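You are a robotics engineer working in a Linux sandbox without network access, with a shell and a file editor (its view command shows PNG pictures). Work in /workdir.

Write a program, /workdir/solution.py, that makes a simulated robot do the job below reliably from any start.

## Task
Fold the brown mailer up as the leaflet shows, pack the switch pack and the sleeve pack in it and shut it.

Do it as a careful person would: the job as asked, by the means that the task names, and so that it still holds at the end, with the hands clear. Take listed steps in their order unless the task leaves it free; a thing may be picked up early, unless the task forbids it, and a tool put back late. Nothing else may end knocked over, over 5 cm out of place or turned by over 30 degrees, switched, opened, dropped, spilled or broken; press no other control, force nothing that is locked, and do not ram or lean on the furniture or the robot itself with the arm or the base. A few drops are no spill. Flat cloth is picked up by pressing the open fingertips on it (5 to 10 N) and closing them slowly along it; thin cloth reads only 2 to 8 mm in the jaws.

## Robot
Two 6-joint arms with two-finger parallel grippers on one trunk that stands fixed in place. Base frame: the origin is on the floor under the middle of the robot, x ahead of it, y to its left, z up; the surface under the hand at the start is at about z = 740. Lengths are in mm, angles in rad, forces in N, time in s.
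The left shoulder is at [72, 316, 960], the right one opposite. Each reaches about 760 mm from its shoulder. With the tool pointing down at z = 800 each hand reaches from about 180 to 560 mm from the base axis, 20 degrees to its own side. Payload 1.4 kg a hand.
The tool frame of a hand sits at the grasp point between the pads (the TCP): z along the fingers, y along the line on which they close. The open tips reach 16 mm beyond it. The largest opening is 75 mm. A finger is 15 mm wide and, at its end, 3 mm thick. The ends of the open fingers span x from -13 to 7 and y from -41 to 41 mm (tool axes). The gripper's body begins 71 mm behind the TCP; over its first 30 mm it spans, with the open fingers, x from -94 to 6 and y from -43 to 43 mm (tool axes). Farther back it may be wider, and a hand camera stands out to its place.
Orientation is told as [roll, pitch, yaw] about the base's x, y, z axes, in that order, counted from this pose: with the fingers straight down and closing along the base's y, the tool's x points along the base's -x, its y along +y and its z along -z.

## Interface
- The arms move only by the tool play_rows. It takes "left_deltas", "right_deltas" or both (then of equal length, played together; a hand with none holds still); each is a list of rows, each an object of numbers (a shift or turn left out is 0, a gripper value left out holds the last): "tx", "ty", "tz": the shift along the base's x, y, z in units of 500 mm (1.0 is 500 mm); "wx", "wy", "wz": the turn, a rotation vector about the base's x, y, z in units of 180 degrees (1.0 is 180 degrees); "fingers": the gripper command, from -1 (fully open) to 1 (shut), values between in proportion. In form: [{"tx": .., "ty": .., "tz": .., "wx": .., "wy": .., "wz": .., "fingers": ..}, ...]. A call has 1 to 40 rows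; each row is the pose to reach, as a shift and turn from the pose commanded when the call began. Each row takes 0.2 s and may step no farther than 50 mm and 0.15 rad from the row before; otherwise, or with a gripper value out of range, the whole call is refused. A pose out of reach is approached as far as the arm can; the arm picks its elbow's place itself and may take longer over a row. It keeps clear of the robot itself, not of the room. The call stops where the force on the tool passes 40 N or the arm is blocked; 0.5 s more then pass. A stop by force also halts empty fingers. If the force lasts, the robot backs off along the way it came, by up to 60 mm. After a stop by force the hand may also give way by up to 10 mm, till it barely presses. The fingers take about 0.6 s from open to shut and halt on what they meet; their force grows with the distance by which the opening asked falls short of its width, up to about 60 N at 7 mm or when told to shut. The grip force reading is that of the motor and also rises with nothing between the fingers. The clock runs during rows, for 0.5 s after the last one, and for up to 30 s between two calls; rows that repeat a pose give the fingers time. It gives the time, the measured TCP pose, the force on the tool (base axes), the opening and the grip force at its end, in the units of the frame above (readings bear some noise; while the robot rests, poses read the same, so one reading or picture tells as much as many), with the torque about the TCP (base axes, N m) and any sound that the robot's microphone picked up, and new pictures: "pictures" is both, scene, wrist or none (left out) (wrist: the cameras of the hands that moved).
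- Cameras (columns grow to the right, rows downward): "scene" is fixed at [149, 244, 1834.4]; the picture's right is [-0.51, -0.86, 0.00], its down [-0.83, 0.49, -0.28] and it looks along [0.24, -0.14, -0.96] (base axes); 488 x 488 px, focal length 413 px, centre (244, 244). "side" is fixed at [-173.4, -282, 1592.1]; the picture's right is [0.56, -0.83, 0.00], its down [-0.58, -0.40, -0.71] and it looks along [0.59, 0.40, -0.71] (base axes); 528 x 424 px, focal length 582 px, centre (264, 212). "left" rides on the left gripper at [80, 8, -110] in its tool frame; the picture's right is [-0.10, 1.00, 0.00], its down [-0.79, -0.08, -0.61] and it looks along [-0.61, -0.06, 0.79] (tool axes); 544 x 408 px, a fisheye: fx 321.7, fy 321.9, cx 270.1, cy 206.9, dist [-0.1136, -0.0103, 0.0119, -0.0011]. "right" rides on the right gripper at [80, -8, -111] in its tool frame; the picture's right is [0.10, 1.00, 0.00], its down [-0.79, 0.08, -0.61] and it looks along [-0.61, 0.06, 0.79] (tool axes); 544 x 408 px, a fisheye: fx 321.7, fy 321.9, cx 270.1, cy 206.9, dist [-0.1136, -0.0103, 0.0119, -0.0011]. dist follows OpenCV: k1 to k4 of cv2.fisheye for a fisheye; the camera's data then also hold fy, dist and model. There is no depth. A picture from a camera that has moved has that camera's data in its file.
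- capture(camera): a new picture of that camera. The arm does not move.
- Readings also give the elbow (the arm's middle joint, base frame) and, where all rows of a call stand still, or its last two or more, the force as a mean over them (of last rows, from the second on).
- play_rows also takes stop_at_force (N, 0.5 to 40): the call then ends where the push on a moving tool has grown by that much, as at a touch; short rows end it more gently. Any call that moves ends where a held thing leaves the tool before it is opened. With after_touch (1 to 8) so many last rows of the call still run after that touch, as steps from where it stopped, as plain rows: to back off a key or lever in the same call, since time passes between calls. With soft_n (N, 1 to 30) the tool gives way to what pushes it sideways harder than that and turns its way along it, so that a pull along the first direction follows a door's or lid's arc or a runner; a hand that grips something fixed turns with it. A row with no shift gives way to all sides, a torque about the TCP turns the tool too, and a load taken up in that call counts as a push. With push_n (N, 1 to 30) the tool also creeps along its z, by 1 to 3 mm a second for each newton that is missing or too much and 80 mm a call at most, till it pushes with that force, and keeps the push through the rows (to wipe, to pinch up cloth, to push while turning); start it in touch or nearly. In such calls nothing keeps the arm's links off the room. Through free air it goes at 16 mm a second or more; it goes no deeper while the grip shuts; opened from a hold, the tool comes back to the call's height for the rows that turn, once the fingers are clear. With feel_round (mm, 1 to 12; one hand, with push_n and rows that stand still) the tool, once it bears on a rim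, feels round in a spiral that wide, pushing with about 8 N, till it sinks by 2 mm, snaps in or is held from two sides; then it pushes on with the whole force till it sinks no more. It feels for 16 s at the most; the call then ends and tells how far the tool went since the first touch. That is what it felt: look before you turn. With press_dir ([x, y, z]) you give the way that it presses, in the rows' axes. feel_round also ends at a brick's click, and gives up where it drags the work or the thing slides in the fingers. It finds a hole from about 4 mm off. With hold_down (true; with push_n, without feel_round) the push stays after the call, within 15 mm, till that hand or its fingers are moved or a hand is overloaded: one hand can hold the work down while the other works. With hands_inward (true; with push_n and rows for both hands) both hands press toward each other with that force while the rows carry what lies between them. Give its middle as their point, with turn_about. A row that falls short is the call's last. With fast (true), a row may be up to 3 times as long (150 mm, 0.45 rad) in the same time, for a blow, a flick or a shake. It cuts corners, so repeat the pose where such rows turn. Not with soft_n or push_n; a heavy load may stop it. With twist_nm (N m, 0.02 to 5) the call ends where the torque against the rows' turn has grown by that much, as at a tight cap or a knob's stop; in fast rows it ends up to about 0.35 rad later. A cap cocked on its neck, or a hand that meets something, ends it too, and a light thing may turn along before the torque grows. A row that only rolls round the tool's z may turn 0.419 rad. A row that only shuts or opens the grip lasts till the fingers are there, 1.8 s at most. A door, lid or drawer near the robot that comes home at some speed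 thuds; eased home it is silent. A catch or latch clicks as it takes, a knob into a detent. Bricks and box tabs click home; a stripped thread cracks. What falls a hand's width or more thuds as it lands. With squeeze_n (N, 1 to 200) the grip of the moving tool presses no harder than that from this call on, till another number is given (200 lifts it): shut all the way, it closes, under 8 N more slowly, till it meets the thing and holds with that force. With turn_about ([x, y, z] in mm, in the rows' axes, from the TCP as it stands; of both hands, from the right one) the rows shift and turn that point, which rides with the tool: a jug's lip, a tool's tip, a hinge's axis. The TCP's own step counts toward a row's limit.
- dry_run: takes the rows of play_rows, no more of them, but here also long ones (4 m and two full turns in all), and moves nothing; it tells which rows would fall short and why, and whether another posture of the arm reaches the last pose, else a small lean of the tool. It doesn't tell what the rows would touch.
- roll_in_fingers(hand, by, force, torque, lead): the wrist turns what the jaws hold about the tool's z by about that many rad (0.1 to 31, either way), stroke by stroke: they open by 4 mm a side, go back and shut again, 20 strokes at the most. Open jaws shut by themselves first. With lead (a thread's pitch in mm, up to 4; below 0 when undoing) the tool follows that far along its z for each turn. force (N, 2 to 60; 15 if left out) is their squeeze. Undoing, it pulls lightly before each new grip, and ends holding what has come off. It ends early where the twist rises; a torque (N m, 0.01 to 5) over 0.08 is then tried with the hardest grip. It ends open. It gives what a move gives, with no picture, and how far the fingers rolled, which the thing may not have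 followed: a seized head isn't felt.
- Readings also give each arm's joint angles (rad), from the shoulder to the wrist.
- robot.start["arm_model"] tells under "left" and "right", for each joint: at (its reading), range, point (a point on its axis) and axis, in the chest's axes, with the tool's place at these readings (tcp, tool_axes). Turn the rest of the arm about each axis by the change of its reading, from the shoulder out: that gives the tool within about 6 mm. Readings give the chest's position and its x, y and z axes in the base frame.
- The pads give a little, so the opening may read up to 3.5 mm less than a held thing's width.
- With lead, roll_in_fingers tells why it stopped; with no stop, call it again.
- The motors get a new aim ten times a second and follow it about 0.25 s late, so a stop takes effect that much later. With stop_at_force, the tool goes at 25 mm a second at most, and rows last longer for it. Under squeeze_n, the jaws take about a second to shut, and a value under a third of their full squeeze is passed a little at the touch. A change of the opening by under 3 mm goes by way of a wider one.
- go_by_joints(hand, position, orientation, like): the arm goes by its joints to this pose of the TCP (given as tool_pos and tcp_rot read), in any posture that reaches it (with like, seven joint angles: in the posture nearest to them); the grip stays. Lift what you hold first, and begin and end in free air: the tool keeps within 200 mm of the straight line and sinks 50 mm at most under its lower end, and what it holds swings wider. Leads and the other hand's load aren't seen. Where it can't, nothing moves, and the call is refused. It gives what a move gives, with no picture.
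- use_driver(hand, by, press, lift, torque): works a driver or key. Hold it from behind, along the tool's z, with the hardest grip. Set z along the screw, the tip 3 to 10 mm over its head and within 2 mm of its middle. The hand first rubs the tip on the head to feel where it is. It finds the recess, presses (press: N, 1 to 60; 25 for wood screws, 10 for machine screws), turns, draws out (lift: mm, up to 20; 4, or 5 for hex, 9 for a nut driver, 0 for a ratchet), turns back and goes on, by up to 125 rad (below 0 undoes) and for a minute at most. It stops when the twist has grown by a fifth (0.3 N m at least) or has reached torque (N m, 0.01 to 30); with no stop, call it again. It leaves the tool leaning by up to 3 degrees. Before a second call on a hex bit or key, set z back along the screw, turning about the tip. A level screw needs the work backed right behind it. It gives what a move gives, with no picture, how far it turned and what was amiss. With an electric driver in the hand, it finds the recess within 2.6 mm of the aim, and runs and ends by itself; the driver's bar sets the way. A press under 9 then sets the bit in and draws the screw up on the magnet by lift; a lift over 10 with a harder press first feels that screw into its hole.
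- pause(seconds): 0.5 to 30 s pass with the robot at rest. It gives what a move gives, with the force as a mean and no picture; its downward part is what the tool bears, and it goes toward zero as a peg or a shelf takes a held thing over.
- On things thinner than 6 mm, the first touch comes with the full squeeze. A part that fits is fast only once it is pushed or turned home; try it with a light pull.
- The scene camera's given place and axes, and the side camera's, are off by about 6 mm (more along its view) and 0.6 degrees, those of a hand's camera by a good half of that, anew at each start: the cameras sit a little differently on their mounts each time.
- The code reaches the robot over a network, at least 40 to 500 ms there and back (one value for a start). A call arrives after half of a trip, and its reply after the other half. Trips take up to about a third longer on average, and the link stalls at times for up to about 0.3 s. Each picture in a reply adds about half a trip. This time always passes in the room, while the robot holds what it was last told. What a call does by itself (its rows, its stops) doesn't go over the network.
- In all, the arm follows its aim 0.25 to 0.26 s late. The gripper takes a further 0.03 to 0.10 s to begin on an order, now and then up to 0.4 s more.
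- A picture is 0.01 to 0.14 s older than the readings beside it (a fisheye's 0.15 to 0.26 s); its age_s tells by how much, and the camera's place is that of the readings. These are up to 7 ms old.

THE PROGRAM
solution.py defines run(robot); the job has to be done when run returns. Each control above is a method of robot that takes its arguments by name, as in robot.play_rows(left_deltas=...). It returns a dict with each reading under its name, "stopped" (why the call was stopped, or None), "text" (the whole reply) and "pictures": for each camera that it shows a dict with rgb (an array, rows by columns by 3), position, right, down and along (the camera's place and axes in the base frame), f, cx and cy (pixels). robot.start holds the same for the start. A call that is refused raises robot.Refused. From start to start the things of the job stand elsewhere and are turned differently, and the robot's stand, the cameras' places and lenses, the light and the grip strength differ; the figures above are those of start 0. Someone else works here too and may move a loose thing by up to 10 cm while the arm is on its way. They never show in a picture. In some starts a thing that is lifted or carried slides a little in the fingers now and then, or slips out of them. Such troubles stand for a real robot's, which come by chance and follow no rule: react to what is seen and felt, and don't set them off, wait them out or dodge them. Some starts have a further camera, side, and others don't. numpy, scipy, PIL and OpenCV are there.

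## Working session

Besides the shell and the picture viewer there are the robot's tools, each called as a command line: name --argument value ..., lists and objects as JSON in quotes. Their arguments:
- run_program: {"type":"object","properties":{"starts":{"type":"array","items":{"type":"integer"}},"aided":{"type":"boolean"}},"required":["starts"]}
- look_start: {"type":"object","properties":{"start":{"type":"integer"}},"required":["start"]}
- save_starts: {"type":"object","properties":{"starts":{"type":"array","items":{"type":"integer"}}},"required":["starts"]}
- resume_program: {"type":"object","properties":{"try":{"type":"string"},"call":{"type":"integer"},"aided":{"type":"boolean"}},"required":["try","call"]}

Start 0 reads:
t: 0.0
left_tool_pos: [190.7, 525.1, 977.6]
left_tcp_rot: [0.015, -0.002, 0.004]
left_ft_force: [-0.1, 0.0, 0.5]
left_ft_torque: [0.01, -0.02, 0.0]
left_opening: 74.9
left_finger_force: 0.1
left_joint angles: [-0.906, 0.037, 0.0, 1.798, 1.293, 1.58, -0.904]
left_elbow: [79.9, 324.9, 1224.0]
right_tool_pos: [307.2, -380.8, 951.0]
right_tcp_rot: [-0.007, 0.009, -0.007]
right_ft_force: [-0.6, -0.2, -0.1]
right_ft_torque: [0.02, 0.02, 0.05]
right_opening: 75.0
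right_finger_force: 0.1
right_joint angles: [-0.267, 0.127, 0.0, 1.806, 1.215, 1.58, -0.26]
right_elbow: [112.3, -313.2, 1223.4]
chest position: [0.1, 0.1, 960.0]
chest axes: [[1.0, -0.0002, 0.0], [0.0002, 1.0, 0.0], [0.0, 0.0, 1.0]]
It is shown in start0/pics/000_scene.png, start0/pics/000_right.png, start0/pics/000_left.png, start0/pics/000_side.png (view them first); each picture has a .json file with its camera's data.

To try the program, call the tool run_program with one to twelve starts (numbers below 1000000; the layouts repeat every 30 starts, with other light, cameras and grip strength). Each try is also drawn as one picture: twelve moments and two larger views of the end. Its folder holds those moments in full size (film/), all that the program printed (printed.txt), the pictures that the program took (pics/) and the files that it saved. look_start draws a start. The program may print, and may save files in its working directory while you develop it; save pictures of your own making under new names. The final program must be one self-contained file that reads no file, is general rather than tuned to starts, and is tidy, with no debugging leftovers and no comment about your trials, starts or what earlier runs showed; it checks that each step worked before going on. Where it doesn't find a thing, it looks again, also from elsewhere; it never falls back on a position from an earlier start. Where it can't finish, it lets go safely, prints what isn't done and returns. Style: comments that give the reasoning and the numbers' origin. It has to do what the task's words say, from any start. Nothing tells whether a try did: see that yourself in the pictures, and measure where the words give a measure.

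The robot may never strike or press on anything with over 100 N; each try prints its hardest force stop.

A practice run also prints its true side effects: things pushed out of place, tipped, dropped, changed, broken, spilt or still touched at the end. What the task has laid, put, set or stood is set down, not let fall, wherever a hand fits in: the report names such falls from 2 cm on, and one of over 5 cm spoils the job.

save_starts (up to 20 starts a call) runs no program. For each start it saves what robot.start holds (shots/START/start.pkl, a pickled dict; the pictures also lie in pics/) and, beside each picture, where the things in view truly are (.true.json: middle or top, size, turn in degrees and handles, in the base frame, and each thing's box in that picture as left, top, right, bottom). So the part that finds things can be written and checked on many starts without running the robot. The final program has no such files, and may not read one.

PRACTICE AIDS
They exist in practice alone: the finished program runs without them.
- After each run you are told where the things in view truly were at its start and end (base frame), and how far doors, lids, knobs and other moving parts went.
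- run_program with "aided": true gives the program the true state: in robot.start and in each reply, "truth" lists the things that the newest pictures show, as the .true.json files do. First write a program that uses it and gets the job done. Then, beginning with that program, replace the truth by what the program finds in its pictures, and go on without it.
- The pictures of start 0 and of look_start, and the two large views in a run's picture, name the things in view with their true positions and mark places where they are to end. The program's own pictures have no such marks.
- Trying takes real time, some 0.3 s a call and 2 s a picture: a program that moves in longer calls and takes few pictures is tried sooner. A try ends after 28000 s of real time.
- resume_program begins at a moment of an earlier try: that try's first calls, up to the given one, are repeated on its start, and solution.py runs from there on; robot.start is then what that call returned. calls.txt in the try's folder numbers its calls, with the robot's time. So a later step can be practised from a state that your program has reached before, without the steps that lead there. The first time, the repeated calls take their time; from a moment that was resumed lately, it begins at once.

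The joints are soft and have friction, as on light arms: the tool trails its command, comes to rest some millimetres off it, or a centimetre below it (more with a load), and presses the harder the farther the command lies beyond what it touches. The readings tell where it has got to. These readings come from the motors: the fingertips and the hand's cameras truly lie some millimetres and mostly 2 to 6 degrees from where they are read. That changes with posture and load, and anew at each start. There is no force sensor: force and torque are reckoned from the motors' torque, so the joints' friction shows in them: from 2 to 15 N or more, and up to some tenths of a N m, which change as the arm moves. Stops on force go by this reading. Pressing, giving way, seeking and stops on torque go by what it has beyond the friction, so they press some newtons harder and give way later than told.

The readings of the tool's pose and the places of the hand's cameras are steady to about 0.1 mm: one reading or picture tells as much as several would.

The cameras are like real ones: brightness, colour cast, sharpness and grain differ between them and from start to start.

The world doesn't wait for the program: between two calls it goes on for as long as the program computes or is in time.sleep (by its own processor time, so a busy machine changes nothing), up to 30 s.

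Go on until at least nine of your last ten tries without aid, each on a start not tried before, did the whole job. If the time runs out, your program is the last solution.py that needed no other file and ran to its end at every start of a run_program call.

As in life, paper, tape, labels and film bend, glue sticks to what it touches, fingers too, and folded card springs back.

```bash
cd /workdir; ls -laR . | head -50; cat start0/pics/*.json; nproc; free -g; python3 -c "import cv2, scipy, numpy, sys; print(cv2.__version__, scipy.__version__, numpy.__version__, sys.version)"
```

```text
.:
total 16
drwxr-xr-x  4 agent agent 4096 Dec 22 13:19 .
drwxr-xr-x 22 root  root  4096 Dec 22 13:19 ..
drwxr-xr-x  2 agent agent 4096 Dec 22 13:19 pics
drwxr-xr-x  3 agent agent 4096 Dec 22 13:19 start0

./pics:
total 8
drwxr-xr-x 2 agent agent 4096 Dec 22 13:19 .
drwxr-xr-x 4 agent agent 4096 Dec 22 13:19 ..

./start0:
total 12
drwxr-xr-x 3 agent agent 4096 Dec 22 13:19 .
drwxr-xr-x 4 agent agent 4096 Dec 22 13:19 ..
drwxr-xr-x 2 agent agent 4096 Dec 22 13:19 pics

./start0/pics:
total 1188
drwxr-xr-x 2 agent agent   4096 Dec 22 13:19 .
drwxr-xr-x 3 agent agent   4096 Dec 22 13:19 ..
-rw-r--r-- 1 agent agent    273 Jan  1  1970 000_left.json
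-rw-r--r-- 1 agent agent 284076 Jan  1  1970 000_left.png
-rw-r--r-- 1 agent agent    275 Jan  1  1970 000_right.json
-rw-r--r-- 1 agent agent 272284 Jan  1  1970 000_right.png
-rw-r--r-- 1 agent agent    196 Jan  1  1970 000_scene.json
-rw-r--r-- 1 agent agent 321973 Jan  1  1970 000_scene.png
-rw-r--r-- 1 agent agent    197 Jan  1  1970 000_side.json
-rw-r--r-- 1 agent agent 305306 Jan  1  1970 000_side.png
{"position": [110.8, 530.0, 1088.2], "right": [0.0936, 0.9955, 0.0148], "down": [0.7848, -0.083, 0.6142], "along": [0.6127, -0.0458, -0.789], "f": 321.7, "cx": 270.1, "cy": 206.9, "fy": 321.9, "dist": [-0.1136, -0.0103, 0.0119, -0.0011], "model": "fisheye", "age_s": 0.218}{"position": [228.3, -388.6, 1062.7], "right": [-0.092, 0.9958, -0.0078], "down": [0.7913, 0.0778, 0.6064], "along": [0.6045, 0.0496, -0.7951], "f": 321.7, "cx": 270.1, "cy": 206.9, "fy": 321.9, "dist": [-0.1136, -0.0103, 0.0119, -0.0011], "model": "fisheye", "age_s": 0.227}{"position": [149.0, 244.0, 1834.4], "right": [-0.5075, -0.8617, 0.0], "down": [-0.8279, 0.4876, -0.2771], "along": [0.2387, -0.1406, -0.9609], "f": 412.7, "cx": 244.0, "cy": 244.0, "age_s": 0.04}{"position": [-173.4, -282.0, 1592.1], "right": [0.5611, -0.8277, 0.0], "down": [-0.5836, -0.3957, -0.7091], "along": [0.5869, 0.3979, -0.7051], "f": 582.5, "cx": 264.0, "cy": 212.0, "age_s": 0.03}2
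               total        used        free      shared  buff/cache   available
Mem:               3           0           3           0           0           3
Swap:              0           0           0
4.12.0 1.16.1 2.3.5 3.13.15 (main, Aug  5 2026, 12:25:43) [GCC 15.3.0]
```

View /workdir/start0/pics/000_scene.png

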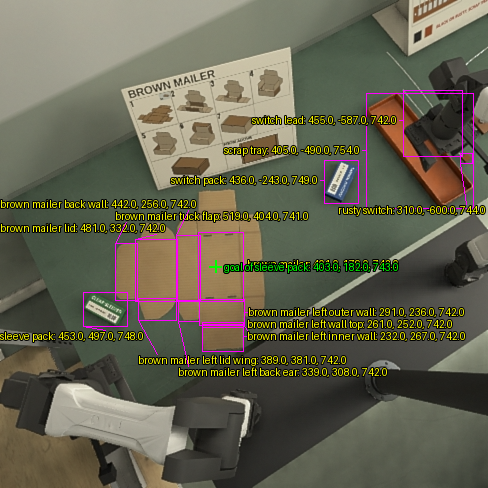

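View /workdir/start0/pics/000_side.png

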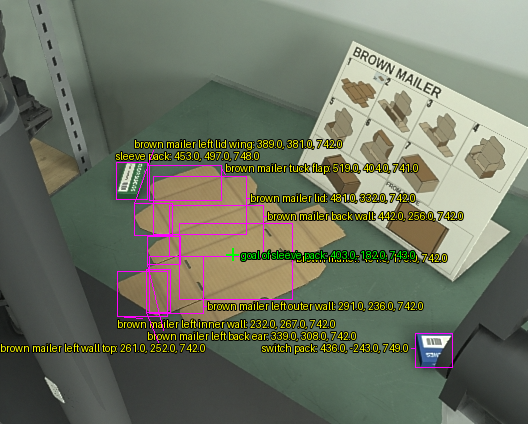

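View /workdir/start0/pics/000_left.png

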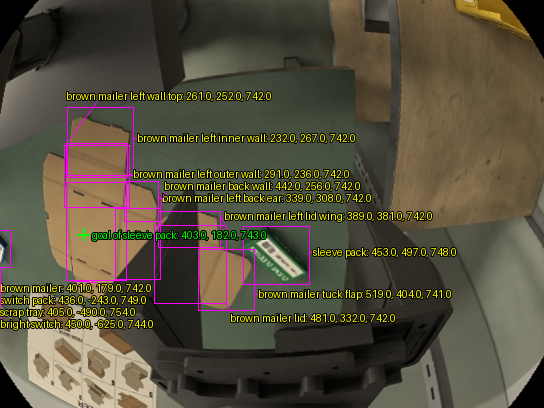

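View /workdir/start0/pics/000_right.png

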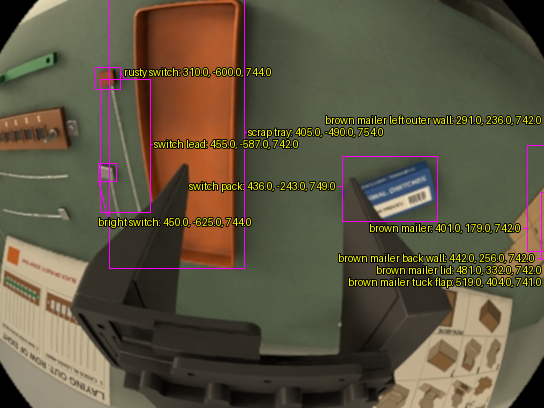

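save_starts --starts '[0,1,2,3,4,5,6,7,8,9,10,11,12,13,14,15,16,17,18,19]'

```text
shots/0: start.pkl, pics/000_scene.true.json, pics/000_right.true.json, pics/000_left.true.json, pics/000_side.true.json
shots/1: start.pkl, pics/000_scene.true.json, pics/000_right.true.json, pics/000_left.true.json, pics/000_side.true.json
shots/2: start.pkl, pics/000_scene.true.json, pics/000_right.true.json, pics/000_left.true.json, pics/000_side.true.json
shots/3: start.pkl, pics/000_scene.true.json, pics/000_right.true.json, pics/000_left.true.json, pics/000_side.true.json
shots/4: start.pkl, pics/000_scene.true.json, pics/000_right.true.json, pics/000_left.true.json, pics/000_side.true.json
shots/5: start.pkl, pics/000_scene.true.json, pics/000_right.true.json, pics/000_left.true.json, pics/000_side.true.json
shots/6: start.pkl, pics/000_scene.true.json, pics/000_right.true.json, pics/000_left.true.json, pics/000_side.true.json
shots/7: start.pkl, pics/000_scene.true.json, pics/000_right.true.json, pics/000_left.true.json, pics/000_side.true.json
shots/8: start.pkl, pics/000_scene.true.json, pics/000_right.true.json, pics/000_left.true.json, pics/000_side.true.json
shots/9: start.pkl, pics/000_scene.true.json, pics/000_right.true.json, pics/000_left.true.json, pics/000_side.true.json
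shots/10: start.pkl, pics/000_scene.true.json, pics/000_right.true.json, pics/000_left.true.json, pics/000_side.true.json
shots/11: start.pkl, pics/000_scene.true.json, pics/000_right.true.json, pics/000_left.true.json, pics/000_side.true.json
shots/12: start.pkl, pics/000_scene.true.json, pics/000_right.true.json, pics/000_left.true.json, pics/000_side.true.json
shots/13: start.pkl, pics/000_scene.true.json, pics/000_right.true.json, pics/000_left.true.json, pics/000_side.true.json
shots/14: start.pkl, pics/000_scene.true.json, pics/000_right.true.json, pics/000_left.true.json, pics/000_side.true.json
shots/15: start.pkl, pics/000_scene.true.json, pics/000_right.true.json, pics/000_left.true.json, pics/000_side.true.json
shots/16: start.pkl, pics/000_scene.true.json, pics/000_right.true.json, pics/000_left.true.json, pics/000_side.true.json
shots/17: start.pkl, pics/000_scene.true.json, pics/000_right.true.json, pics/000_left.true.json, pics/000_side.true.json
shots/18: start.pkl, pics/000_scene.true.json, pics/000_right.true.json, pics/000_left.true.json, pics/000_side.true.json
shots/19: start.pkl, pics/000_scene.true.json, pics/000_right.true.json, pics/000_left.true.json, pics/000_side.true.json
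```

save_starts --starts '[20,21,22,23,24,25,26,27,28,29]'

```text
shots/20: start.pkl, pics/000_scene.true.json, pics/000_right.true.json, pics/000_left.true.json, pics/000_side.true.json
shots/21: start.pkl, pics/000_scene.true.json, pics/000_right.true.json, pics/000_left.true.json, pics/000_side.true.json
shots/22: start.pkl, pics/000_scene.true.json, pics/000_right.true.json, pics/000_left.true.json, pics/000_side.true.json
shots/23: start.pkl, pics/000_scene.true.json, pics/000_right.true.json, pics/000_left.true.json, pics/000_side.true.json
shots/24: start.pkl, pics/000_scene.true.json, pics/000_right.true.json, pics/000_left.true.json, pics/000_side.true.json
shots/25: start.pkl, pics/000_scene.true.json, pics/000_right.true.json, pics/000_left.true.json, pics/000_side.true.json
shots/26: start.pkl, pics/000_scene.true.json, pics/000_right.true.json, pics/000_left.true.json, pics/000_side.true.json
shots/27: start.pkl, pics/000_scene.true.json, pics/000_right.true.json, pics/000_left.true.json, pics/000_side.true.json
shots/28: start.pkl, pics/000_scene.true.json, pics/000_right.true.json, pics/000_left.true.json, pics/000_side.true.json
shots/29: start.pkl, pics/000_scene.true.json, pics/000_right.true.json, pics/000_left.true.json, pics/000_side.true.json
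```

```bash
cd /workdir; ls -la shots/0 shots/0/pics; cat shots/0/pics/000_scene.true.json; echo; python3 -c "
import pickle
d=pickle.load(open('shots/0/start.pkl','rb'))
for k,v in d.items():
    if k=='pictures':
        for c,p in v.items(): print(c,{a:(b if a!='rgb' else b.shape) for a,b in p.items()})
    else: print(k,v)
"
```

```text
shots/0:
total 2672
drwxr-xr-x  3 agent agent    4096 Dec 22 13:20 .
drwxr-xr-x 32 agent agent    4096 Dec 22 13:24 ..
drwxr-xr-x  2 agent agent    4096 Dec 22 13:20 pics
-rw-r--r--  1 agent agent 2722973 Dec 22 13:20 start.pkl

shots/0/pics:
total 1152
drwxr-xr-x 2 agent agent   4096 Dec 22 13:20 .
drwxr-xr-x 3 agent agent   4096 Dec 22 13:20 ..
-rw-r--r-- 1 agent agent    273 Jan  1  1970 000_left.json
-rw-r--r-- 1 agent agent 270236 Jan  1  1970 000_left.png
-rw-r--r-- 1 agent agent   3182 Jan  1  1970 000_left.true.json
-rw-r--r-- 1 agent agent    275 Jan  1  1970 000_right.json
-rw-r--r-- 1 agent agent 262557 Jan  1  1970 000_right.png
-rw-r--r-- 1 agent agent   3095 Jan  1  1970 000_right.true.json
-rw-r--r-- 1 agent agent    196 Jan  1  1970 000_scene.json
-rw-r--r-- 1 agent agent 306750 Jan  1  1970 000_scene.png
-rw-r--r-- 1 agent agent   3214 Jan  1  1970 000_scene.true.json
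-rw-r--r-- 1 agent agent    197 Jan  1  1970 000_side.json
-rw-r--r-- 1 agent agent 294633 Jan  1  1970 000_side.png
-rw-r--r-- 1 agent agent   3130 Jan  1  1970 000_side.true.json
{"time_s": 0.0, "things": [{"name": "brown mailer", "centre": [401.0, 179.0, 742.0], "size": [186.0, 113.0, 3.0], "yaw": -28.0, "tilt": 0, "foot_top_z": [740.0, 743.0], "box": [198, 232, 243, 301]}, {"name": "switch pack", "centre": [436.0, -243.0, 749.0], "size": [115.0, 54.0, 18.0], "yaw": 123.0, "tilt": 0, "foot_top_z": [740.0, 758.0], "box": [324, 160, 358, 203]}, {"name": "brown mailer inside", "top": [403.0, 182.0, 743.0], "size": [142.0, 86.0], "yaw": -28.0}, {"name": "sleeve pack", "centre": [453.0, 497.0, 748.0], "size": [105.0, 46.0, 17.0], "yaw": -148.0, "tilt": 0, "foot_top_z": [740.0, 757.0], "box": [83, 292, 127, 326]}, {"name": "scrap tray", "centre": [405.0, -490.0, 754.0], "size": [110.0, 360.0, 28.0], "yaw": -90.0, "tilt": 0, "foot_top_z": [740.0, 768.0], "box": [366, 93, 473, 208]}, {"name": "rusty switch", "centre": [310.0, -600.0, 744.0], "size": [24.0, 19.0, 8.0], "yaw": -85.0, "tilt": 0, "foot_top_z": [740.0, 748.0], "box": [460, 153, 472, 163]}, {"name": "switch lead", "centre": [455.0, -587.0, 742.0], "corners": [[593.0, -584.0, 741.0], [593.0, -584.0, 741.0], [318.0, -594.0, 744.0], [318.0, -594.0, 744.0]], "top_z": 744.0, "box": [403, 90, 462, 156]}, {"name": "brown mailer left lid wing", "centre": [389.0, 381.0, 742.0], "handles": [[375.0, 401.0, 742.0]], "moves": "turns", "axis": [0.46, 0.89, 0.0], "pivot": [408.0, 368.0, 742.0], "now": -0.0, "shut_open": [90.0, 0.0], "box": [138, 298, 176, 320]}, {"name": "brown mailer left inner wall", "centre": [232.0, 267.0, 742.0], "handles": [[212.0, 278.0, 742.0]], "moves": "turns", "axis": [0.46, 0.89, 0.0], "pivot": [258.0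, 253.0, 742.0], "now": -0.0, "shut_open": [90.0, 0.0], "box": [202, 324, 243, 351]}, {"name": "brown mailer left back ear", "centre": [339.0, 308.0, 742.0], "handles": [[320.0, 314.0, 742.0]], "moves": "turns", "axis": [0.46, 0.89, 0.0], "pivot": [362.0, 298.0, 742.0], "now": -0.0, "shut_open": [90.0, 0.0], "box": [178, 300, 199, 321]}, {"name": "bright switch", "centre": [450.0, -625.0, 744.0], "size": [24.0, 19.0, 8.0], "yaw": -96.0, "tilt": 0, "foot_top_z": [740.0, 748.0]}, {"name": "brown mailer left wall top", "centre": [261.0, 252.0, 742.0], "moves": "turns", "axis": [0.46, 0.89, 0.0], "pivot": [264.0, 250.0, 742.0], "now": -0.0, "shut_open": [90.0, 0.0], "box": [202, 322, 243, 327]}, {"name": "brown mailer left outer wall", "centre": [291.0, 236.0, 742.0], "moves": "turns", "axis": [0.46, 0.89, 0.0], "pivot": [319.0, 222.0, 742.0], "now": -0.0, "shut_open": [90.0, 0.0], "box": [199, 299, 244, 325]}, {"name": "brown mailer lid", "centre": [481.0, 332.0, 742.0], "moves": "turns", "axis": [0.89, -0.46, 0.0], "pivot": [456.0, 283.0, 742.0], "now": 0.0, "shut_open": [90.0, 0.0], "box": [135, 239, 177, 301]}, {"name": "brown mailer tuck flap", "centre": [519.0, 404.0, 741.0], "handles": [[528.0, 421.0, 741.0]], "moves": "turns", "axis": [0.89, -0.46, 0.0], "pivot": [506.0, 380.0, 741.0], "now": 0.0, "shut_open": [90.0, 0.0], "box": [115, 243, 137, 300]}, {"name": "brown mailer back wall", "centre": [442.0, 256.0, 742.0], "moves": "turns", "axis": [0.89, -0.46, 0.0], "pivot": [427.0, 229.0, 742.0], "now": -0.0, "shut_open": [90.0, 0.0], "box": [176, 235, 200, 301]}]}
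stopped None
text t: 0.0
left_tool_pos: [190.7, 525.1, 977.6]
left_tcp_rot: [0.015, -0.002, 0.004]
left_ft_force: [-0.1, 0.0, 0.5]
left_ft_torque: [0.01, -0.02, 0.0]
left_opening: 74.9
left_finger_force: 0.1
left_joint angles: [-0.906, 0.037, 0.0, 1.798, 1.293, 1.58, -0.904]
left_elbow: [79.9, 324.9, 1224.0]
right_tool_pos: [307.2, -380.8, 951.0]
right_tcp_rot: [-0.007, 0.009, -0.007]
right_ft_force: [-0.6, -0.2, -0.1]
right_ft_torque: [0.02, 0.02, 0.05]
right_opening: 75.0
right_finger_force: 0.1
right_joint angles: [-0.267, 0.127, 0.0, 1.806, 1.215, 1.58, -0.26]
right_elbow: [112.3, -313.2, 1223.4]
chest position: [0.1, 0.1, 960.0]
chest axes: [[1.0, -0.0002, 0.0], [0.0002, 1.0, 0.0], [0.0, 0.0, 1.0]]
t 0.0
left_tool_pos [190.7, 525.1, 977.6]
left_tcp_rot [0.015, -0.002, 0.004]
left_ft_force [-0.1, 0.0, 0.5]
left_ft_torque [0.01, -0.02, 0.0]
left_opening 74.9
left_finger_force 0.1
left_joint angles [-0.906, 0.037, 0.0, 1.798, 1.293, 1.58, -0.904]
left_elbow [79.9, 324.9, 1224.0]
right_tool_pos [307.2, -380.8, 951.0]
right_tcp_rot [-0.007, 0.009, -0.007]
right_ft_force [-0.6, -0.2, -0.1]
right_ft_torque [0.02, 0.02, 0.05]
right_opening 75.0
right_finger_force 0.1
right_joint angles [-0.267, 0.127, 0.0, 1.806, 1.215, 1.58, -0.26]
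right_elbow [112.3, -313.2, 1223.4]
chest position [0.1, 0.1, 960.0]
chest axes [[1.0, -0.0002, 0.0], [0.0002, 1.0, 0.0], [0.0, 0.0, 1.0]]
scene {'position': array([ 149. ,  244. , 1834.4]), 'right': array([-0.5075, -0.8617,  0.    ]), 'down': array([-0.8279,  0.4876, -0.2771]), 'along': array([ 0.2387, -0.1406, -0.9609]), 'f': 412.7, 'cx': 244.0, 'cy': 244.0, 'age_s': 0.04, 'rgb': (488, 488, 3)}
right {'position': array([ 228.3, -388.6, 1062.7]), 'right': array([-0.092 ,  0.9958, -0.0078]), 'down': array([0.7913, 0.0778, 0.6064]), 'along': array([ 0.6045,  0.0496, -0.7951]), 'f': 321.7, 'cx': 270.1, 'cy': 206.9, 'fy': 321.9, 'dist': array([-0.1136, -0.0103,  0.0119, -0.0011]), 'model': 'fisheye', 'age_s': 0.227, 'rgb': (408, 544, 3)}
left {'position': array([ 110.8,  530. , 1088.2]), 'right': array([0.0936, 0.9955, 0.0148]), 'down': array([ 0.7848, -0.083 ,  0.6142]), 'along': array([ 0.6127, -0.0458, -0.789 ]), 'f': 321.7, 'cx': 270.1, 'cy': 206.9, 'fy': 321.9, 'dist': array([-0.1136, -0.0103,  0.0119, -0.0011]), 'model': 'fisheye', 'age_s': 0.218, 'rgb': (408, 544, 3)}
side {'position': array([-173.4, -282. , 1592.1]), 'right': array([ 0.5611, -0.8277,  0.    ]), 'down': array([-0.5836, -0.3957, -0.7091]), 'along': array([ 0.5869,  0.3979, -0.7051]), 'f': 582.5, 'cx': 264.0, 'cy': 212.0, 'age_s': 0.03, 'rgb': (424, 528, 3)}
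arm_model {'left': {'at': [-0.90635, 0.03613, 0.0, 1.79804, 1.29364, 1.57882, -0.90356], 'range': [[-2.58309, 3.01942], [-1.53589, 2.05949], [0.0, 0.0], [0.03491, 3.05433], [-1.53589, 1.53589], [0.03491, 3.10669], [-2.05949, 2.05949]], 'point': [[60.0, 300.0, -40.9], [72.4, 315.7, 0.0], [72.4, 315.7, 0.0], [78.2, 323.3, 263.8], [233.7, 521.8, 258.0], [258.7, 553.7, 184.5], [234.4, 523.2, 148.7]], 'axis': [[0.0, 0.0, -1.0], [-0.7873, 0.6166, 0.0], [0.0, 0.0, 0.0], [-0.7873, 0.6166, 0.0], [-0.7873, 0.6166, 0.0], [0.6165, 0.7872, 0.0137], [-0.0022, -0.0157, 0.9999]], 'slides': [False, False, False, False, False, False, False], 'tcp': [190.7, 525.1, 17.6], 'tool_axes': [[-1.0, -0.0029, -0.0023], [-0.0029, 0.9999, 0.0157], [0.0022, 0.0157, -0.9999]]}, 'right': {'at': [-0.26651, 0.12706, 0.0, 1.80642, 1.2144, 1.57987, -0.25988], 'range': [[-2.58309, 3.01942], [-1.53589, 2.05949], [0.0, 0.0], [0.03491, 3.05433], [-1.53589, 1.53589], [0.03491, 3.10669], [-2.05949, 2.05949]], 'point': [[60.0, -300.0, -40.9], [79.3, -305.2, 0.0], [79.3, -305.2, 0.0], [111.6, -314.1, 261.9], [353.1, -380.0, 231.0], [390.7, -390.3, 156.8], [352.3, -380.2, 121.8]], 'axis': [[0.0, 0.0, 1.0], [0.2634, 0.9647, 0.0], [0.0, 0.0, 0.0], [0.2634, 0.9647, 0.0], [0.2634, 0.9647, 0.0], [-0.9647, 0.2634, 0.0062], [-0.0084, -0.0071, -0.9999]], 'slides': [False, False, False, False, False, False, False], 'tcp': [307.3, -380.8, -8.9], 'tool_axes': [[-0.9999, 0.0067, 0.0083], [0.0066, 1.0, -0.0071], [-0.0084, -0.0071, -0.9999]]}}
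```

```bash
cd /workdir; mkdir -p dev; cat > dev/lst.py <<'E'
import json,pickle,glob,numpy as np
for s in range(30):
    th={}
    for f in glob.glob(f'shots/{s}/pics/*.true.json'):
        for t in json.load(open(f))['things']: th[t['name']]=t
    d=pickle.load(open(f'shots/{s}/start.pkl','rb'))
    def f(n): 
        t=th.get(n); return (t['centre'],t['size'],t['yaw']) if t else None
    print(s,f('brown mailer'),f('switch pack'),f('sleeve pack'),list(d['pictures']),d['chest position'])
    if s==0 or s==1: 
        for n,t in th.items(): print('   ',t)
E
python3 dev/lst.py
python3 -c "
from PIL import Image
ims=[Image.open(f'shots/{s}/pics/000_scene.png') for s in range(30)]
print([i.size for i in ims])
for k in range(3):
    W=Image.new('RGB',(4*488,3*488))
    for i,im in enumerate(ims[k*12:k*12+12]): W.paste(im.resize((488,488)),((i%4)*488,(i//4)*488))
    W.save(f'dev/sc{k}.png')
Image.open('shots/0/pics/000_side.png').resize((528*3,424*3),Image.BICUBIC).save('dev/a.png')
Image.open('shots/0/pics/000_scene.png').resize((488*3,488*3),Image.BICUBIC).save('dev/b.png')
"
```

```text
0 ([401.0, 179.0, 742.0], [186.0, 113.0, 3.0], -28.0) ([436.0, -243.0, 749.0], [115.0, 54.0, 18.0], 123.0) ([453.0, 497.0, 748.0], [105.0, 46.0, 17.0], -148.0) ['scene', 'right', 'left', 'side'] [0.1, 0.1, 960.0]
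    {'name': 'brown mailer', 'centre': [401.0, 179.0, 742.0], 'size': [186.0, 113.0, 3.0], 'yaw': -28.0, 'tilt': 0, 'foot_top_z': [740.0, 743.0], 'box': [66, 182, 126, 280]}
    {'name': 'switch pack', 'centre': [436.0, -243.0, 749.0], 'size': [115.0, 54.0, 18.0], 'yaw': 123.0, 'tilt': 0, 'foot_top_z': [740.0, 758.0], 'box': [-11, 230, 10, 267]}
    {'name': 'brown mailer inside', 'top': [403.0, 182.0, 743.0], 'size': [142.0, 86.0], 'yaw': -28.0}
    {'name': 'sleeve pack', 'centre': [453.0, 497.0, 748.0], 'size': [105.0, 46.0, 17.0], 'yaw': -148.0, 'tilt': 0, 'foot_top_z': [740.0, 757.0], 'box': [243, 226, 309, 284]}
    {'name': 'scrap tray', 'centre': [405.0, -490.0, 754.0], 'size': [110.0, 360.0, 28.0], 'yaw': -90.0, 'tilt': 0, 'foot_top_z': [740.0, 768.0], 'box': [-43, 194, -1, 286]}
    {'name': 'rusty switch', 'centre': [310.0, -600.0, 744.0], 'size': [24.0, 19.0, 8.0], 'yaw': -85.0, 'tilt': 0, 'foot_top_z': [740.0, 748.0]}
    {'name': 'switch lead', 'centre': [455.0, -587.0, 742.0], 'corners': [[593.0, -584.0, 741.0], [593.0, -584.0, 741.0], [318.0, -594.0, 744.0], [318.0, -594.0, 744.0]], 'top_z': 744.0}
    {'name': 'brown mailer left lid wing', 'centre': [389.0, 381.0, 742.0], 'handles': [[375.0, 401.0, 742.0]], 'moves': 'turns', 'axis': [0.46, 0.89, 0.0], 'pivot': [408.0, 368.0, 742.0], 'now': -0.0, 'shut_open': [90.0, 0.0], 'box': [158, 211, 220, 247]}
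    {'name': 'brown mailer left inner wall', 'centre': [232.0, 267.0, 742.0], 'handles': [[212.0, 278.0, 742.0]], 'moves': 'turns', 'axis': [0.46, 0.89, 0.0], 'pivot': [258.0, 253.0, 742.0], 'now': -0.0, 'shut_open': [90.0, 0.0], 'box': [67, 107, 133, 175]}
    {'name': 'brown mailer left back ear', 'centre': [339.0, 308.0, 742.0], 'handles': [[320.0, 314.0, 742.0]], 'moves': 'turns', 'axis': [0.46, 0.89, 0.0], 'pivot': [362.0, 298.0, 742.0], 'now': -0.0, 'shut_open': [90.0, 0.0], 'box': [124, 181, 158, 221]}
    {'name': 'bright switch', 'centre': [450.0, -625.0, 744.0], 'size': [24.0, 19.0, 8.0], 'yaw': -96.0, 'tilt': 0, 'foot_top_z': [740.0, 748.0], 'box': [-37, 243, -33, 249]}
    {'name': 'brown mailer left wall top', 'centre': [261.0, 252.0, 742.0], 'moves': 'turns', 'axis': [0.46, 0.89, 0.0], 'pivot': [264.0, 250.0, 742.0], 'now': -0.0, 'shut_open': [90.0, 0.0], 'box': [66, 143, 127, 177]}
    {'name': 'brown mailer left outer wall', 'centre': [291.0, 236.0, 742.0], 'moves': 'turns', 'axis': [0.46, 0.89, 0.0], 'pivot': [319.0, 222.0, 742.0], 'now': -0.0, 'shut_open': [90.0, 0.0], 'box': [64, 145, 129, 207]}
    {'name': 'brown mailer lid', 'centre': [481.0, 332.0, 742.0], 'moves': 'turns', 'axis': [0.89, -0.46, 0.0], 'pivot': [456.0, 283.0, 742.0], 'now': 0.0, 'shut_open': [90.0, 0.0], 'box': [154, 225, 226, 303]}
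    {'name': 'brown mailer tuck flap', 'centre': [519.0, 404.0, 741.0], 'handles': [[528.0, 421.0, 741.0]], 'moves': 'turns', 'axis': [0.89, -0.46, 0.0], 'pivot': [506.0, 380.0, 741.0], 'now': 0.0, 'shut_open': [90.0, 0.0], 'box': [198, 249, 254, 310]}
    {'name': 'brown mailer back wall', 'centre': [442.0, 256.0, 742.0], 'moves': 'turns', 'axis': [0.89, -0.46, 0.0], 'pivot': [427.0, 229.0, 742.0], 'now': -0.0, 'shut_open': [90.0, 0.0], 'box': [115, 208, 160, 279]}
1 ([538.0, 83.0, 742.0], [186.0, 113.0, 3.0], 60.0) ([524.0, -172.0, 749.0], [115.0, 54.0, 18.0], -156.0) ([467.0, 415.0, 748.0], [105.0, 46.0, 17.0], -149.0) ['scene', 'right', 'left', 'side'] [-0.1, 0.0, 960.0]
    {'name': 'brown mailer', 'centre': [538.0, 83.0, 742.0], 'size': [186.0, 113.0, 3.0], 'yaw': 60.0, 'tilt': 0, 'foot_top_z': [740.0, 743.0], 'box': [50, 218, 123, 276]}
    {'name': 'switch pack', 'centre': [524.0, -172.0, 749.0], 'size': [115.0, 54.0, 18.0], 'yaw': -156.0, 'tilt': 0, 'foot_top_z': [740.0, 758.0], 'box': [3, 226, 39, 268]}
    {'name': 'brown mailer inside', 'top': [535.0, 85.0, 743.0], 'size': [142.0, 86.0], 'yaw': 60.0}
    {'name': 'sleeve pack', 'centre': [467.0, 415.0, 748.0], 'size': [105.0, 46.0, 17.0], 'yaw': -149.0, 'tilt': 0, 'foot_top_z': [740.0, 757.0], 'box': [193, 185, 260, 247]}
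    {'name': 'rusty switch', 'centre': [410.0, -550.0, 744.0], 'size': [24.0, 19.0, 8.0], 'yaw': -85.0, 'tilt': 0, 'foot_top_z': [740.0, 748.0]}
    {'name': 'scrap tray', 'centre': [505.0, -440.0, 754.0], 'size': [110.0, 360.0, 28.0], 'yaw': -90.0, 'tilt': 0, 'foot_top_z': [740.0, 768.0], 'box': [-43, 191, 16, 287]}
    {'name': 'switch lead', 'centre': [555.0, -537.0, 742.0], 'corners': [[693.0, -534.0, 741.0], [693.0, -534.0, 741.0], [418.0, -544.0, 744.0], [418.0, -544.0, 744.0]], 'top_z': 744.0}
    {'name': 'bright switch', 'centre': [550.0, -575.0, 744.0], 'size': [24.0, 19.0, 8.0], 'yaw': -96.0, 'tilt': 0, 'foot_top_z': [740.0, 748.0], 'box': [-25, 246, -20, 253]}
    {'name': 'brown mailer tuck flap', 'centre': [319.0, 212.0, 741.0], 'handles': [[303.0, 221.0, 741.0]], 'moves': 'turns', 'axis': [0.51, 0.86, 0.0], 'pivot': [342.0, 198.0, 741.0], 'now': 0.0, 'shut_open': [90.0, 0.0], 'box': [49, 114, 133, 185]}
    {'name': 'brown mailer right lid wing', 'centre': [442.0, 261.0, 742.0], 'handles': [[443.0, 285.0, 742.0]], 'moves': 'turns', 'axis': [0.86, -0.51, 0.0], 'pivot': [432.0, 240.0, 742.0], 'now': -0.0, 'shut_open': [90.0, 0.0], 'box': [122, 184, 155, 229]}
    {'name': 'brown mailer left inner wall', 'centre': [442.0, -82.0, 742.0], 'handles': [[431.0, -101.0, 742.0]], 'moves': 'turns', 'axis': [-0.86, 0.51, 0.0], 'pivot': [457.0, -56.0, 742.0], 'now': -0.0, 'shut_open': [90.0, 0.0], 'box': [12, 200, 34, 240]}
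2 ([422.0, 13.0, 741.0], [186.0, 113.0, 3.0], -83.0) ([360.0, -340.0, 749.0], [115.0, 54.0, 18.0], -102.0) ([382.0, 327.0, 748.0], [105.0, 46.0, 17.0], -140.0) ['scene', 'right', 'left', 'side'] [-0.1, 0.1, 959.9]
3 ([389.0, 71.0, 742.0], [186.0, 113.0, 3.0], -83.0) ([399.0, -279.0, 749.0], [115.0, 54.0, 18.0], -32.0) ([617.0, 483.0, 748.0], [105.0, 46.0, 17.0], -118.0) ['scene', 'right', 'left', 'side'] [0.1, -0.1, 960.0]
4 ([432.0, 13.0, 742.0], [186.0, 113.0, 3.0], -140.0) ([452.0, -385.0, 749.0], [115.0, 54.0, 18.0], -118.0) ([316.0, 304.0, 748.0], [105.0, 46.0, 17.0], 176.0) ['scene', 'right', 'left', 'side'] [0.1, -0.1, 959.9]
5 ([339.0, 155.0, 742.0], [186.0, 113.0, 3.0], 155.0) ([345.0, -269.0, 749.0], [115.0, 54.0, 18.0], 38.0) ([466.0, 333.0, 748.0], [105.0, 46.0, 17.0], -130.0) ['scene', 'right', 'left', 'side'] [-0.0, -0.1, 960.1]
6 ([483.0, 35.0, 742.0], [186.0, 113.0, 3.0], -38.0) ([423.0, -254.0, 749.0], [115.0, 54.0, 18.0], 81.0) ([446.0, 407.0, 748.0], [105.0, 46.0, 17.0], -13.0) ['scene', 'right', 'left', 'side'] [-0.1, 0.0, 960.0]
7 ([353.0, -45.0, 742.0], [186.0, 113.0, 3.0], -119.0) ([373.0, -377.0, 749.0], [115.0, 54.0, 18.0], -31.0) ([332.0, 332.0, 748.0], [105.0, 46.0, 17.0], -18.0) ['scene', 'right', 'left', 'side'] [-0.1, -0.1, 960.0]
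8 ([454.0, -96.0, 742.0], [186.0, 113.0, 3.0], -45.0) ([377.0, -462.0, 749.0], [115.0, 54.0, 18.0], 162.0) ([627.0, 268.0, 748.0], [105.0, 46.0, 17.0], 15.0) ['scene', 'right', 'left', 'side'] [-0.0, 0.1, 960.0]
9 ([428.0, -3.0, 742.0], [186.0, 113.0, 3.0], -19.0) ([414.0, -225.0, 749.0], [115.0, 54.0, 18.0], 155.0) ([356.0, 388.0, 748.0], [105.0, 46.0, 17.0], -178.0) ['scene', 'right', 'left', 'side'] [-0.0, -0.1, 960.0]
10 ([368.0, 95.0, 742.0], [186.0, 113.0, 3.0], -111.0) ([349.0, -347.0, 749.0], [115.0, 54.0, 18.0], 149.0) ([510.0, 352.0, 748.0], [105.0, 46.0, 17.0], -170.0) ['scene', 'right', 'left', 'side'] [0.1, -0.2, 959.9]
11 ([424.0, -9.0, 742.0], [186.0, 113.0, 3.0], -51.0) ([539.0, -273.0, 749.0], [115.0, 54.0, 18.0], -59.0) ([487.0, 331.0, 748.0], [105.0, 46.0, 17.0], -177.0) ['scene', 'right', 'left', 'side'] [0.1, 0.0, 960.1]
12 ([356.0, 150.0, 742.0], [186.0, 113.0, 3.0], -47.0) ([352.0, -152.0, 749.0], [115.0, 54.0, 18.0], -17.0) ([304.0, 571.0, 748.0], [105.0, 46.0, 17.0], -170.0) ['scene', 'right', 'left', 'side'] [-0.0, 0.1, 960.0]
13 ([459.0, 46.0, 742.0], [186.0, 113.0, 3.0], -137.0) ([384.0, -263.0, 749.0], [115.0, 54.0, 18.0], -144.0) ([370.0, 447.0, 748.0], [105.0, 46.0, 17.0], 133.0) ['scene', 'right', 'left', 'side'] [-0.0, -0.0, 960.0]
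14 ([363.0, -32.0, 742.0], [186.0, 113.0, 3.0], -120.0) ([531.0, -328.0, 749.0], [115.0, 54.0, 18.0], 23.0) ([558.0, 260.0, 748.0], [105.0, 46.0, 17.0], 81.0) ['scene', 'right', 'left', 'side'] [0.1, -0.0, 960.0]
15 ([374.0, 162.0, 742.0], [186.0, 113.0, 3.0], -12.0) ([363.0, -107.0, 749.0], [115.0, 54.0, 18.0], 11.0) ([271.0, 523.0, 748.0], [105.0, 46.0, 17.0], -152.0) ['scene', 'right', 'left', 'side'] [-0.1, 0.1, 960.0]
16 ([485.0, 55.0, 742.0], [186.0, 113.0, 3.0], 30.0) ([375.0, -273.0, 749.0], [115.0, 54.0, 18.0], -75.0) ([466.0, 409.0, 748.0], [105.0, 46.0, 17.0], -170.0) ['scene', 'right', 'left', 'side'] [0.1, -0.0, 960.0]
17 ([481.0, -46.0, 742.0], [186.0, 113.0, 3.0], -48.0) ([397.0, -300.0, 749.0], [115.0, 54.0, 18.0], 62.0) ([501.0, 337.0, 748.0], [105.0, 46.0, 17.0], -2.0) ['scene', 'right', 'left', 'side'] [0.1, -0.0, 959.9]
18 ([418.0, -23.0, 741.0], [186.0, 113.0, 3.0], -71.0) ([401.0, -322.0, 749.0], [115.0, 54.0, 18.0], 151.0) ([480.0, 284.0, 748.0], [105.0, 46.0, 17.0], -64.0) ['scene', 'right', 'left', 'side'] [-0.1, 0.2, 960.0]
19 ([545.0, 37.0, 742.0], [186.0, 113.0, 3.0], 54.0) ([554.0, -392.0, 749.0], [115.0, 54.0, 18.0], -56.0) ([435.0, 346.0, 748.0], [105.0, 46.0, 17.0], 82.0) ['scene', 'right', 'left', 'side'] [0.1, -0.0, 960.0]
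20 ([412.0, -38.0, 742.0], [186.0, 113.0, 3.0], -31.0) ([489.0, -235.0, 749.0], [115.0, 54.0, 18.0], -5.0) ([613.0, 317.0, 748.0], [105.0, 46.0, 17.0], 130.0) ['scene', 'right', 'left', 'side'] [0.0, -0.2, 960.1]
21 ([490.0, -59.0, 741.0], [186.0, 113.0, 3.0], -108.0) ([483.0, -373.0, 749.0], [115.0, 54.0, 18.0], -85.0) ([468.0, 338.0, 748.0], [105.0, 46.0, 17.0], -67.0) ['scene', 'right', 'left', 'side'] [-0.1, -0.0, 960.1]
22 ([402.0, 77.0, 741.0], [186.0, 113.0, 3.0], -117.0) ([409.0, -253.0, 749.0], [115.0, 54.0, 18.0], -41.0) ([383.0, 360.0, 748.0], [105.0, 46.0, 17.0], 119.0) ['scene', 'right', 'left', 'side'] [-0.2, -0.1, 959.9]
23 ([432.0, 86.0, 741.0], [186.0, 113.0, 3.0], -97.0) ([485.0, -244.0, 749.0], [115.0, 54.0, 18.0], -151.0) ([484.0, 394.0, 748.0], [105.0, 46.0, 17.0], 137.0) ['scene', 'right', 'left', 'side'] [0.1, 0.1, 960.1]
24 ([462.0, -12.0, 742.0], [186.0, 113.0, 3.0], -2.0) ([407.0, -201.0, 749.0], [115.0, 54.0, 18.0], 161.0) ([545.0, 431.0, 748.0], [105.0, 46.0, 17.0], 41.0) ['scene', 'right', 'left', 'side'] [0.0, 0.1, 960.1]
25 ([421.0, 47.0, 741.0], [186.0, 113.0, 3.0], -69.0) ([523.0, -206.0, 749.0], [115.0, 54.0, 18.0], -146.0) ([354.0, 451.0, 748.0], [105.0, 46.0, 17.0], 163.0) ['scene', 'right', 'left', 'side'] [0.0, -0.1, 960.1]
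26 ([392.0, 27.0, 742.0], [186.0, 113.0, 3.0], -76.0) ([404.0, -317.0, 749.0], [115.0, 54.0, 18.0], -107.0) ([565.0, 377.0, 748.0], [105.0, 46.0, 17.0], 3.0) ['scene', 'right', 'left', 'side'] [0.1, -0.0, 960.1]
27 ([428.0, 16.0, 741.0], [186.0, 113.0, 3.0], -82.0) ([496.0, -431.0, 749.0], [115.0, 54.0, 18.0], -174.0) ([553.0, 394.0, 748.0], [105.0, 46.0, 17.0], 31.0) ['scene', 'right', 'left', 'side'] [0.2, -0.1, 959.8]
28 ([381.0, 109.0, 742.0], [186.0, 113.0, 3.0], -104.0) ([457.0, -226.0, 749.0], [115.0, 54.0, 18.0], 153.0) ([547.0, 391.0, 748.0], [105.0, 46.0, 17.0], -72.0) ['scene', 'right', 'left', 'side'] [-0.1, 0.0, 960.0]
29 ([354.0, 57.0, 741.0], [186.0, 113.0, 3.0], -83.0) ([412.0, -296.0, 749.0], [115.0, 54.0, 18.0], -151.0) ([442.0, 360.0, 748.0], [105.0, 46.0, 17.0], -74.0) ['scene', 'right', 'left', 'side'] [-0.0, 0.0, 959.9]
[(488, 488), (488, 488), (488, 488), (488, 488), (488, 488), (488, 488), (488, 488), (488, 488), (488, 488), (488, 488), (488, 488), (488, 488), (488, 488), (488, 488), (488, 488), (488, 488), (488, 488), (488, 488), (488, 488), (488, 488), (488, 488), (488, 488), (488, 488), (488, 488), (488, 488), (488, 488), (488, 488), (488, 488), (488, 488), (488, 488)]
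```

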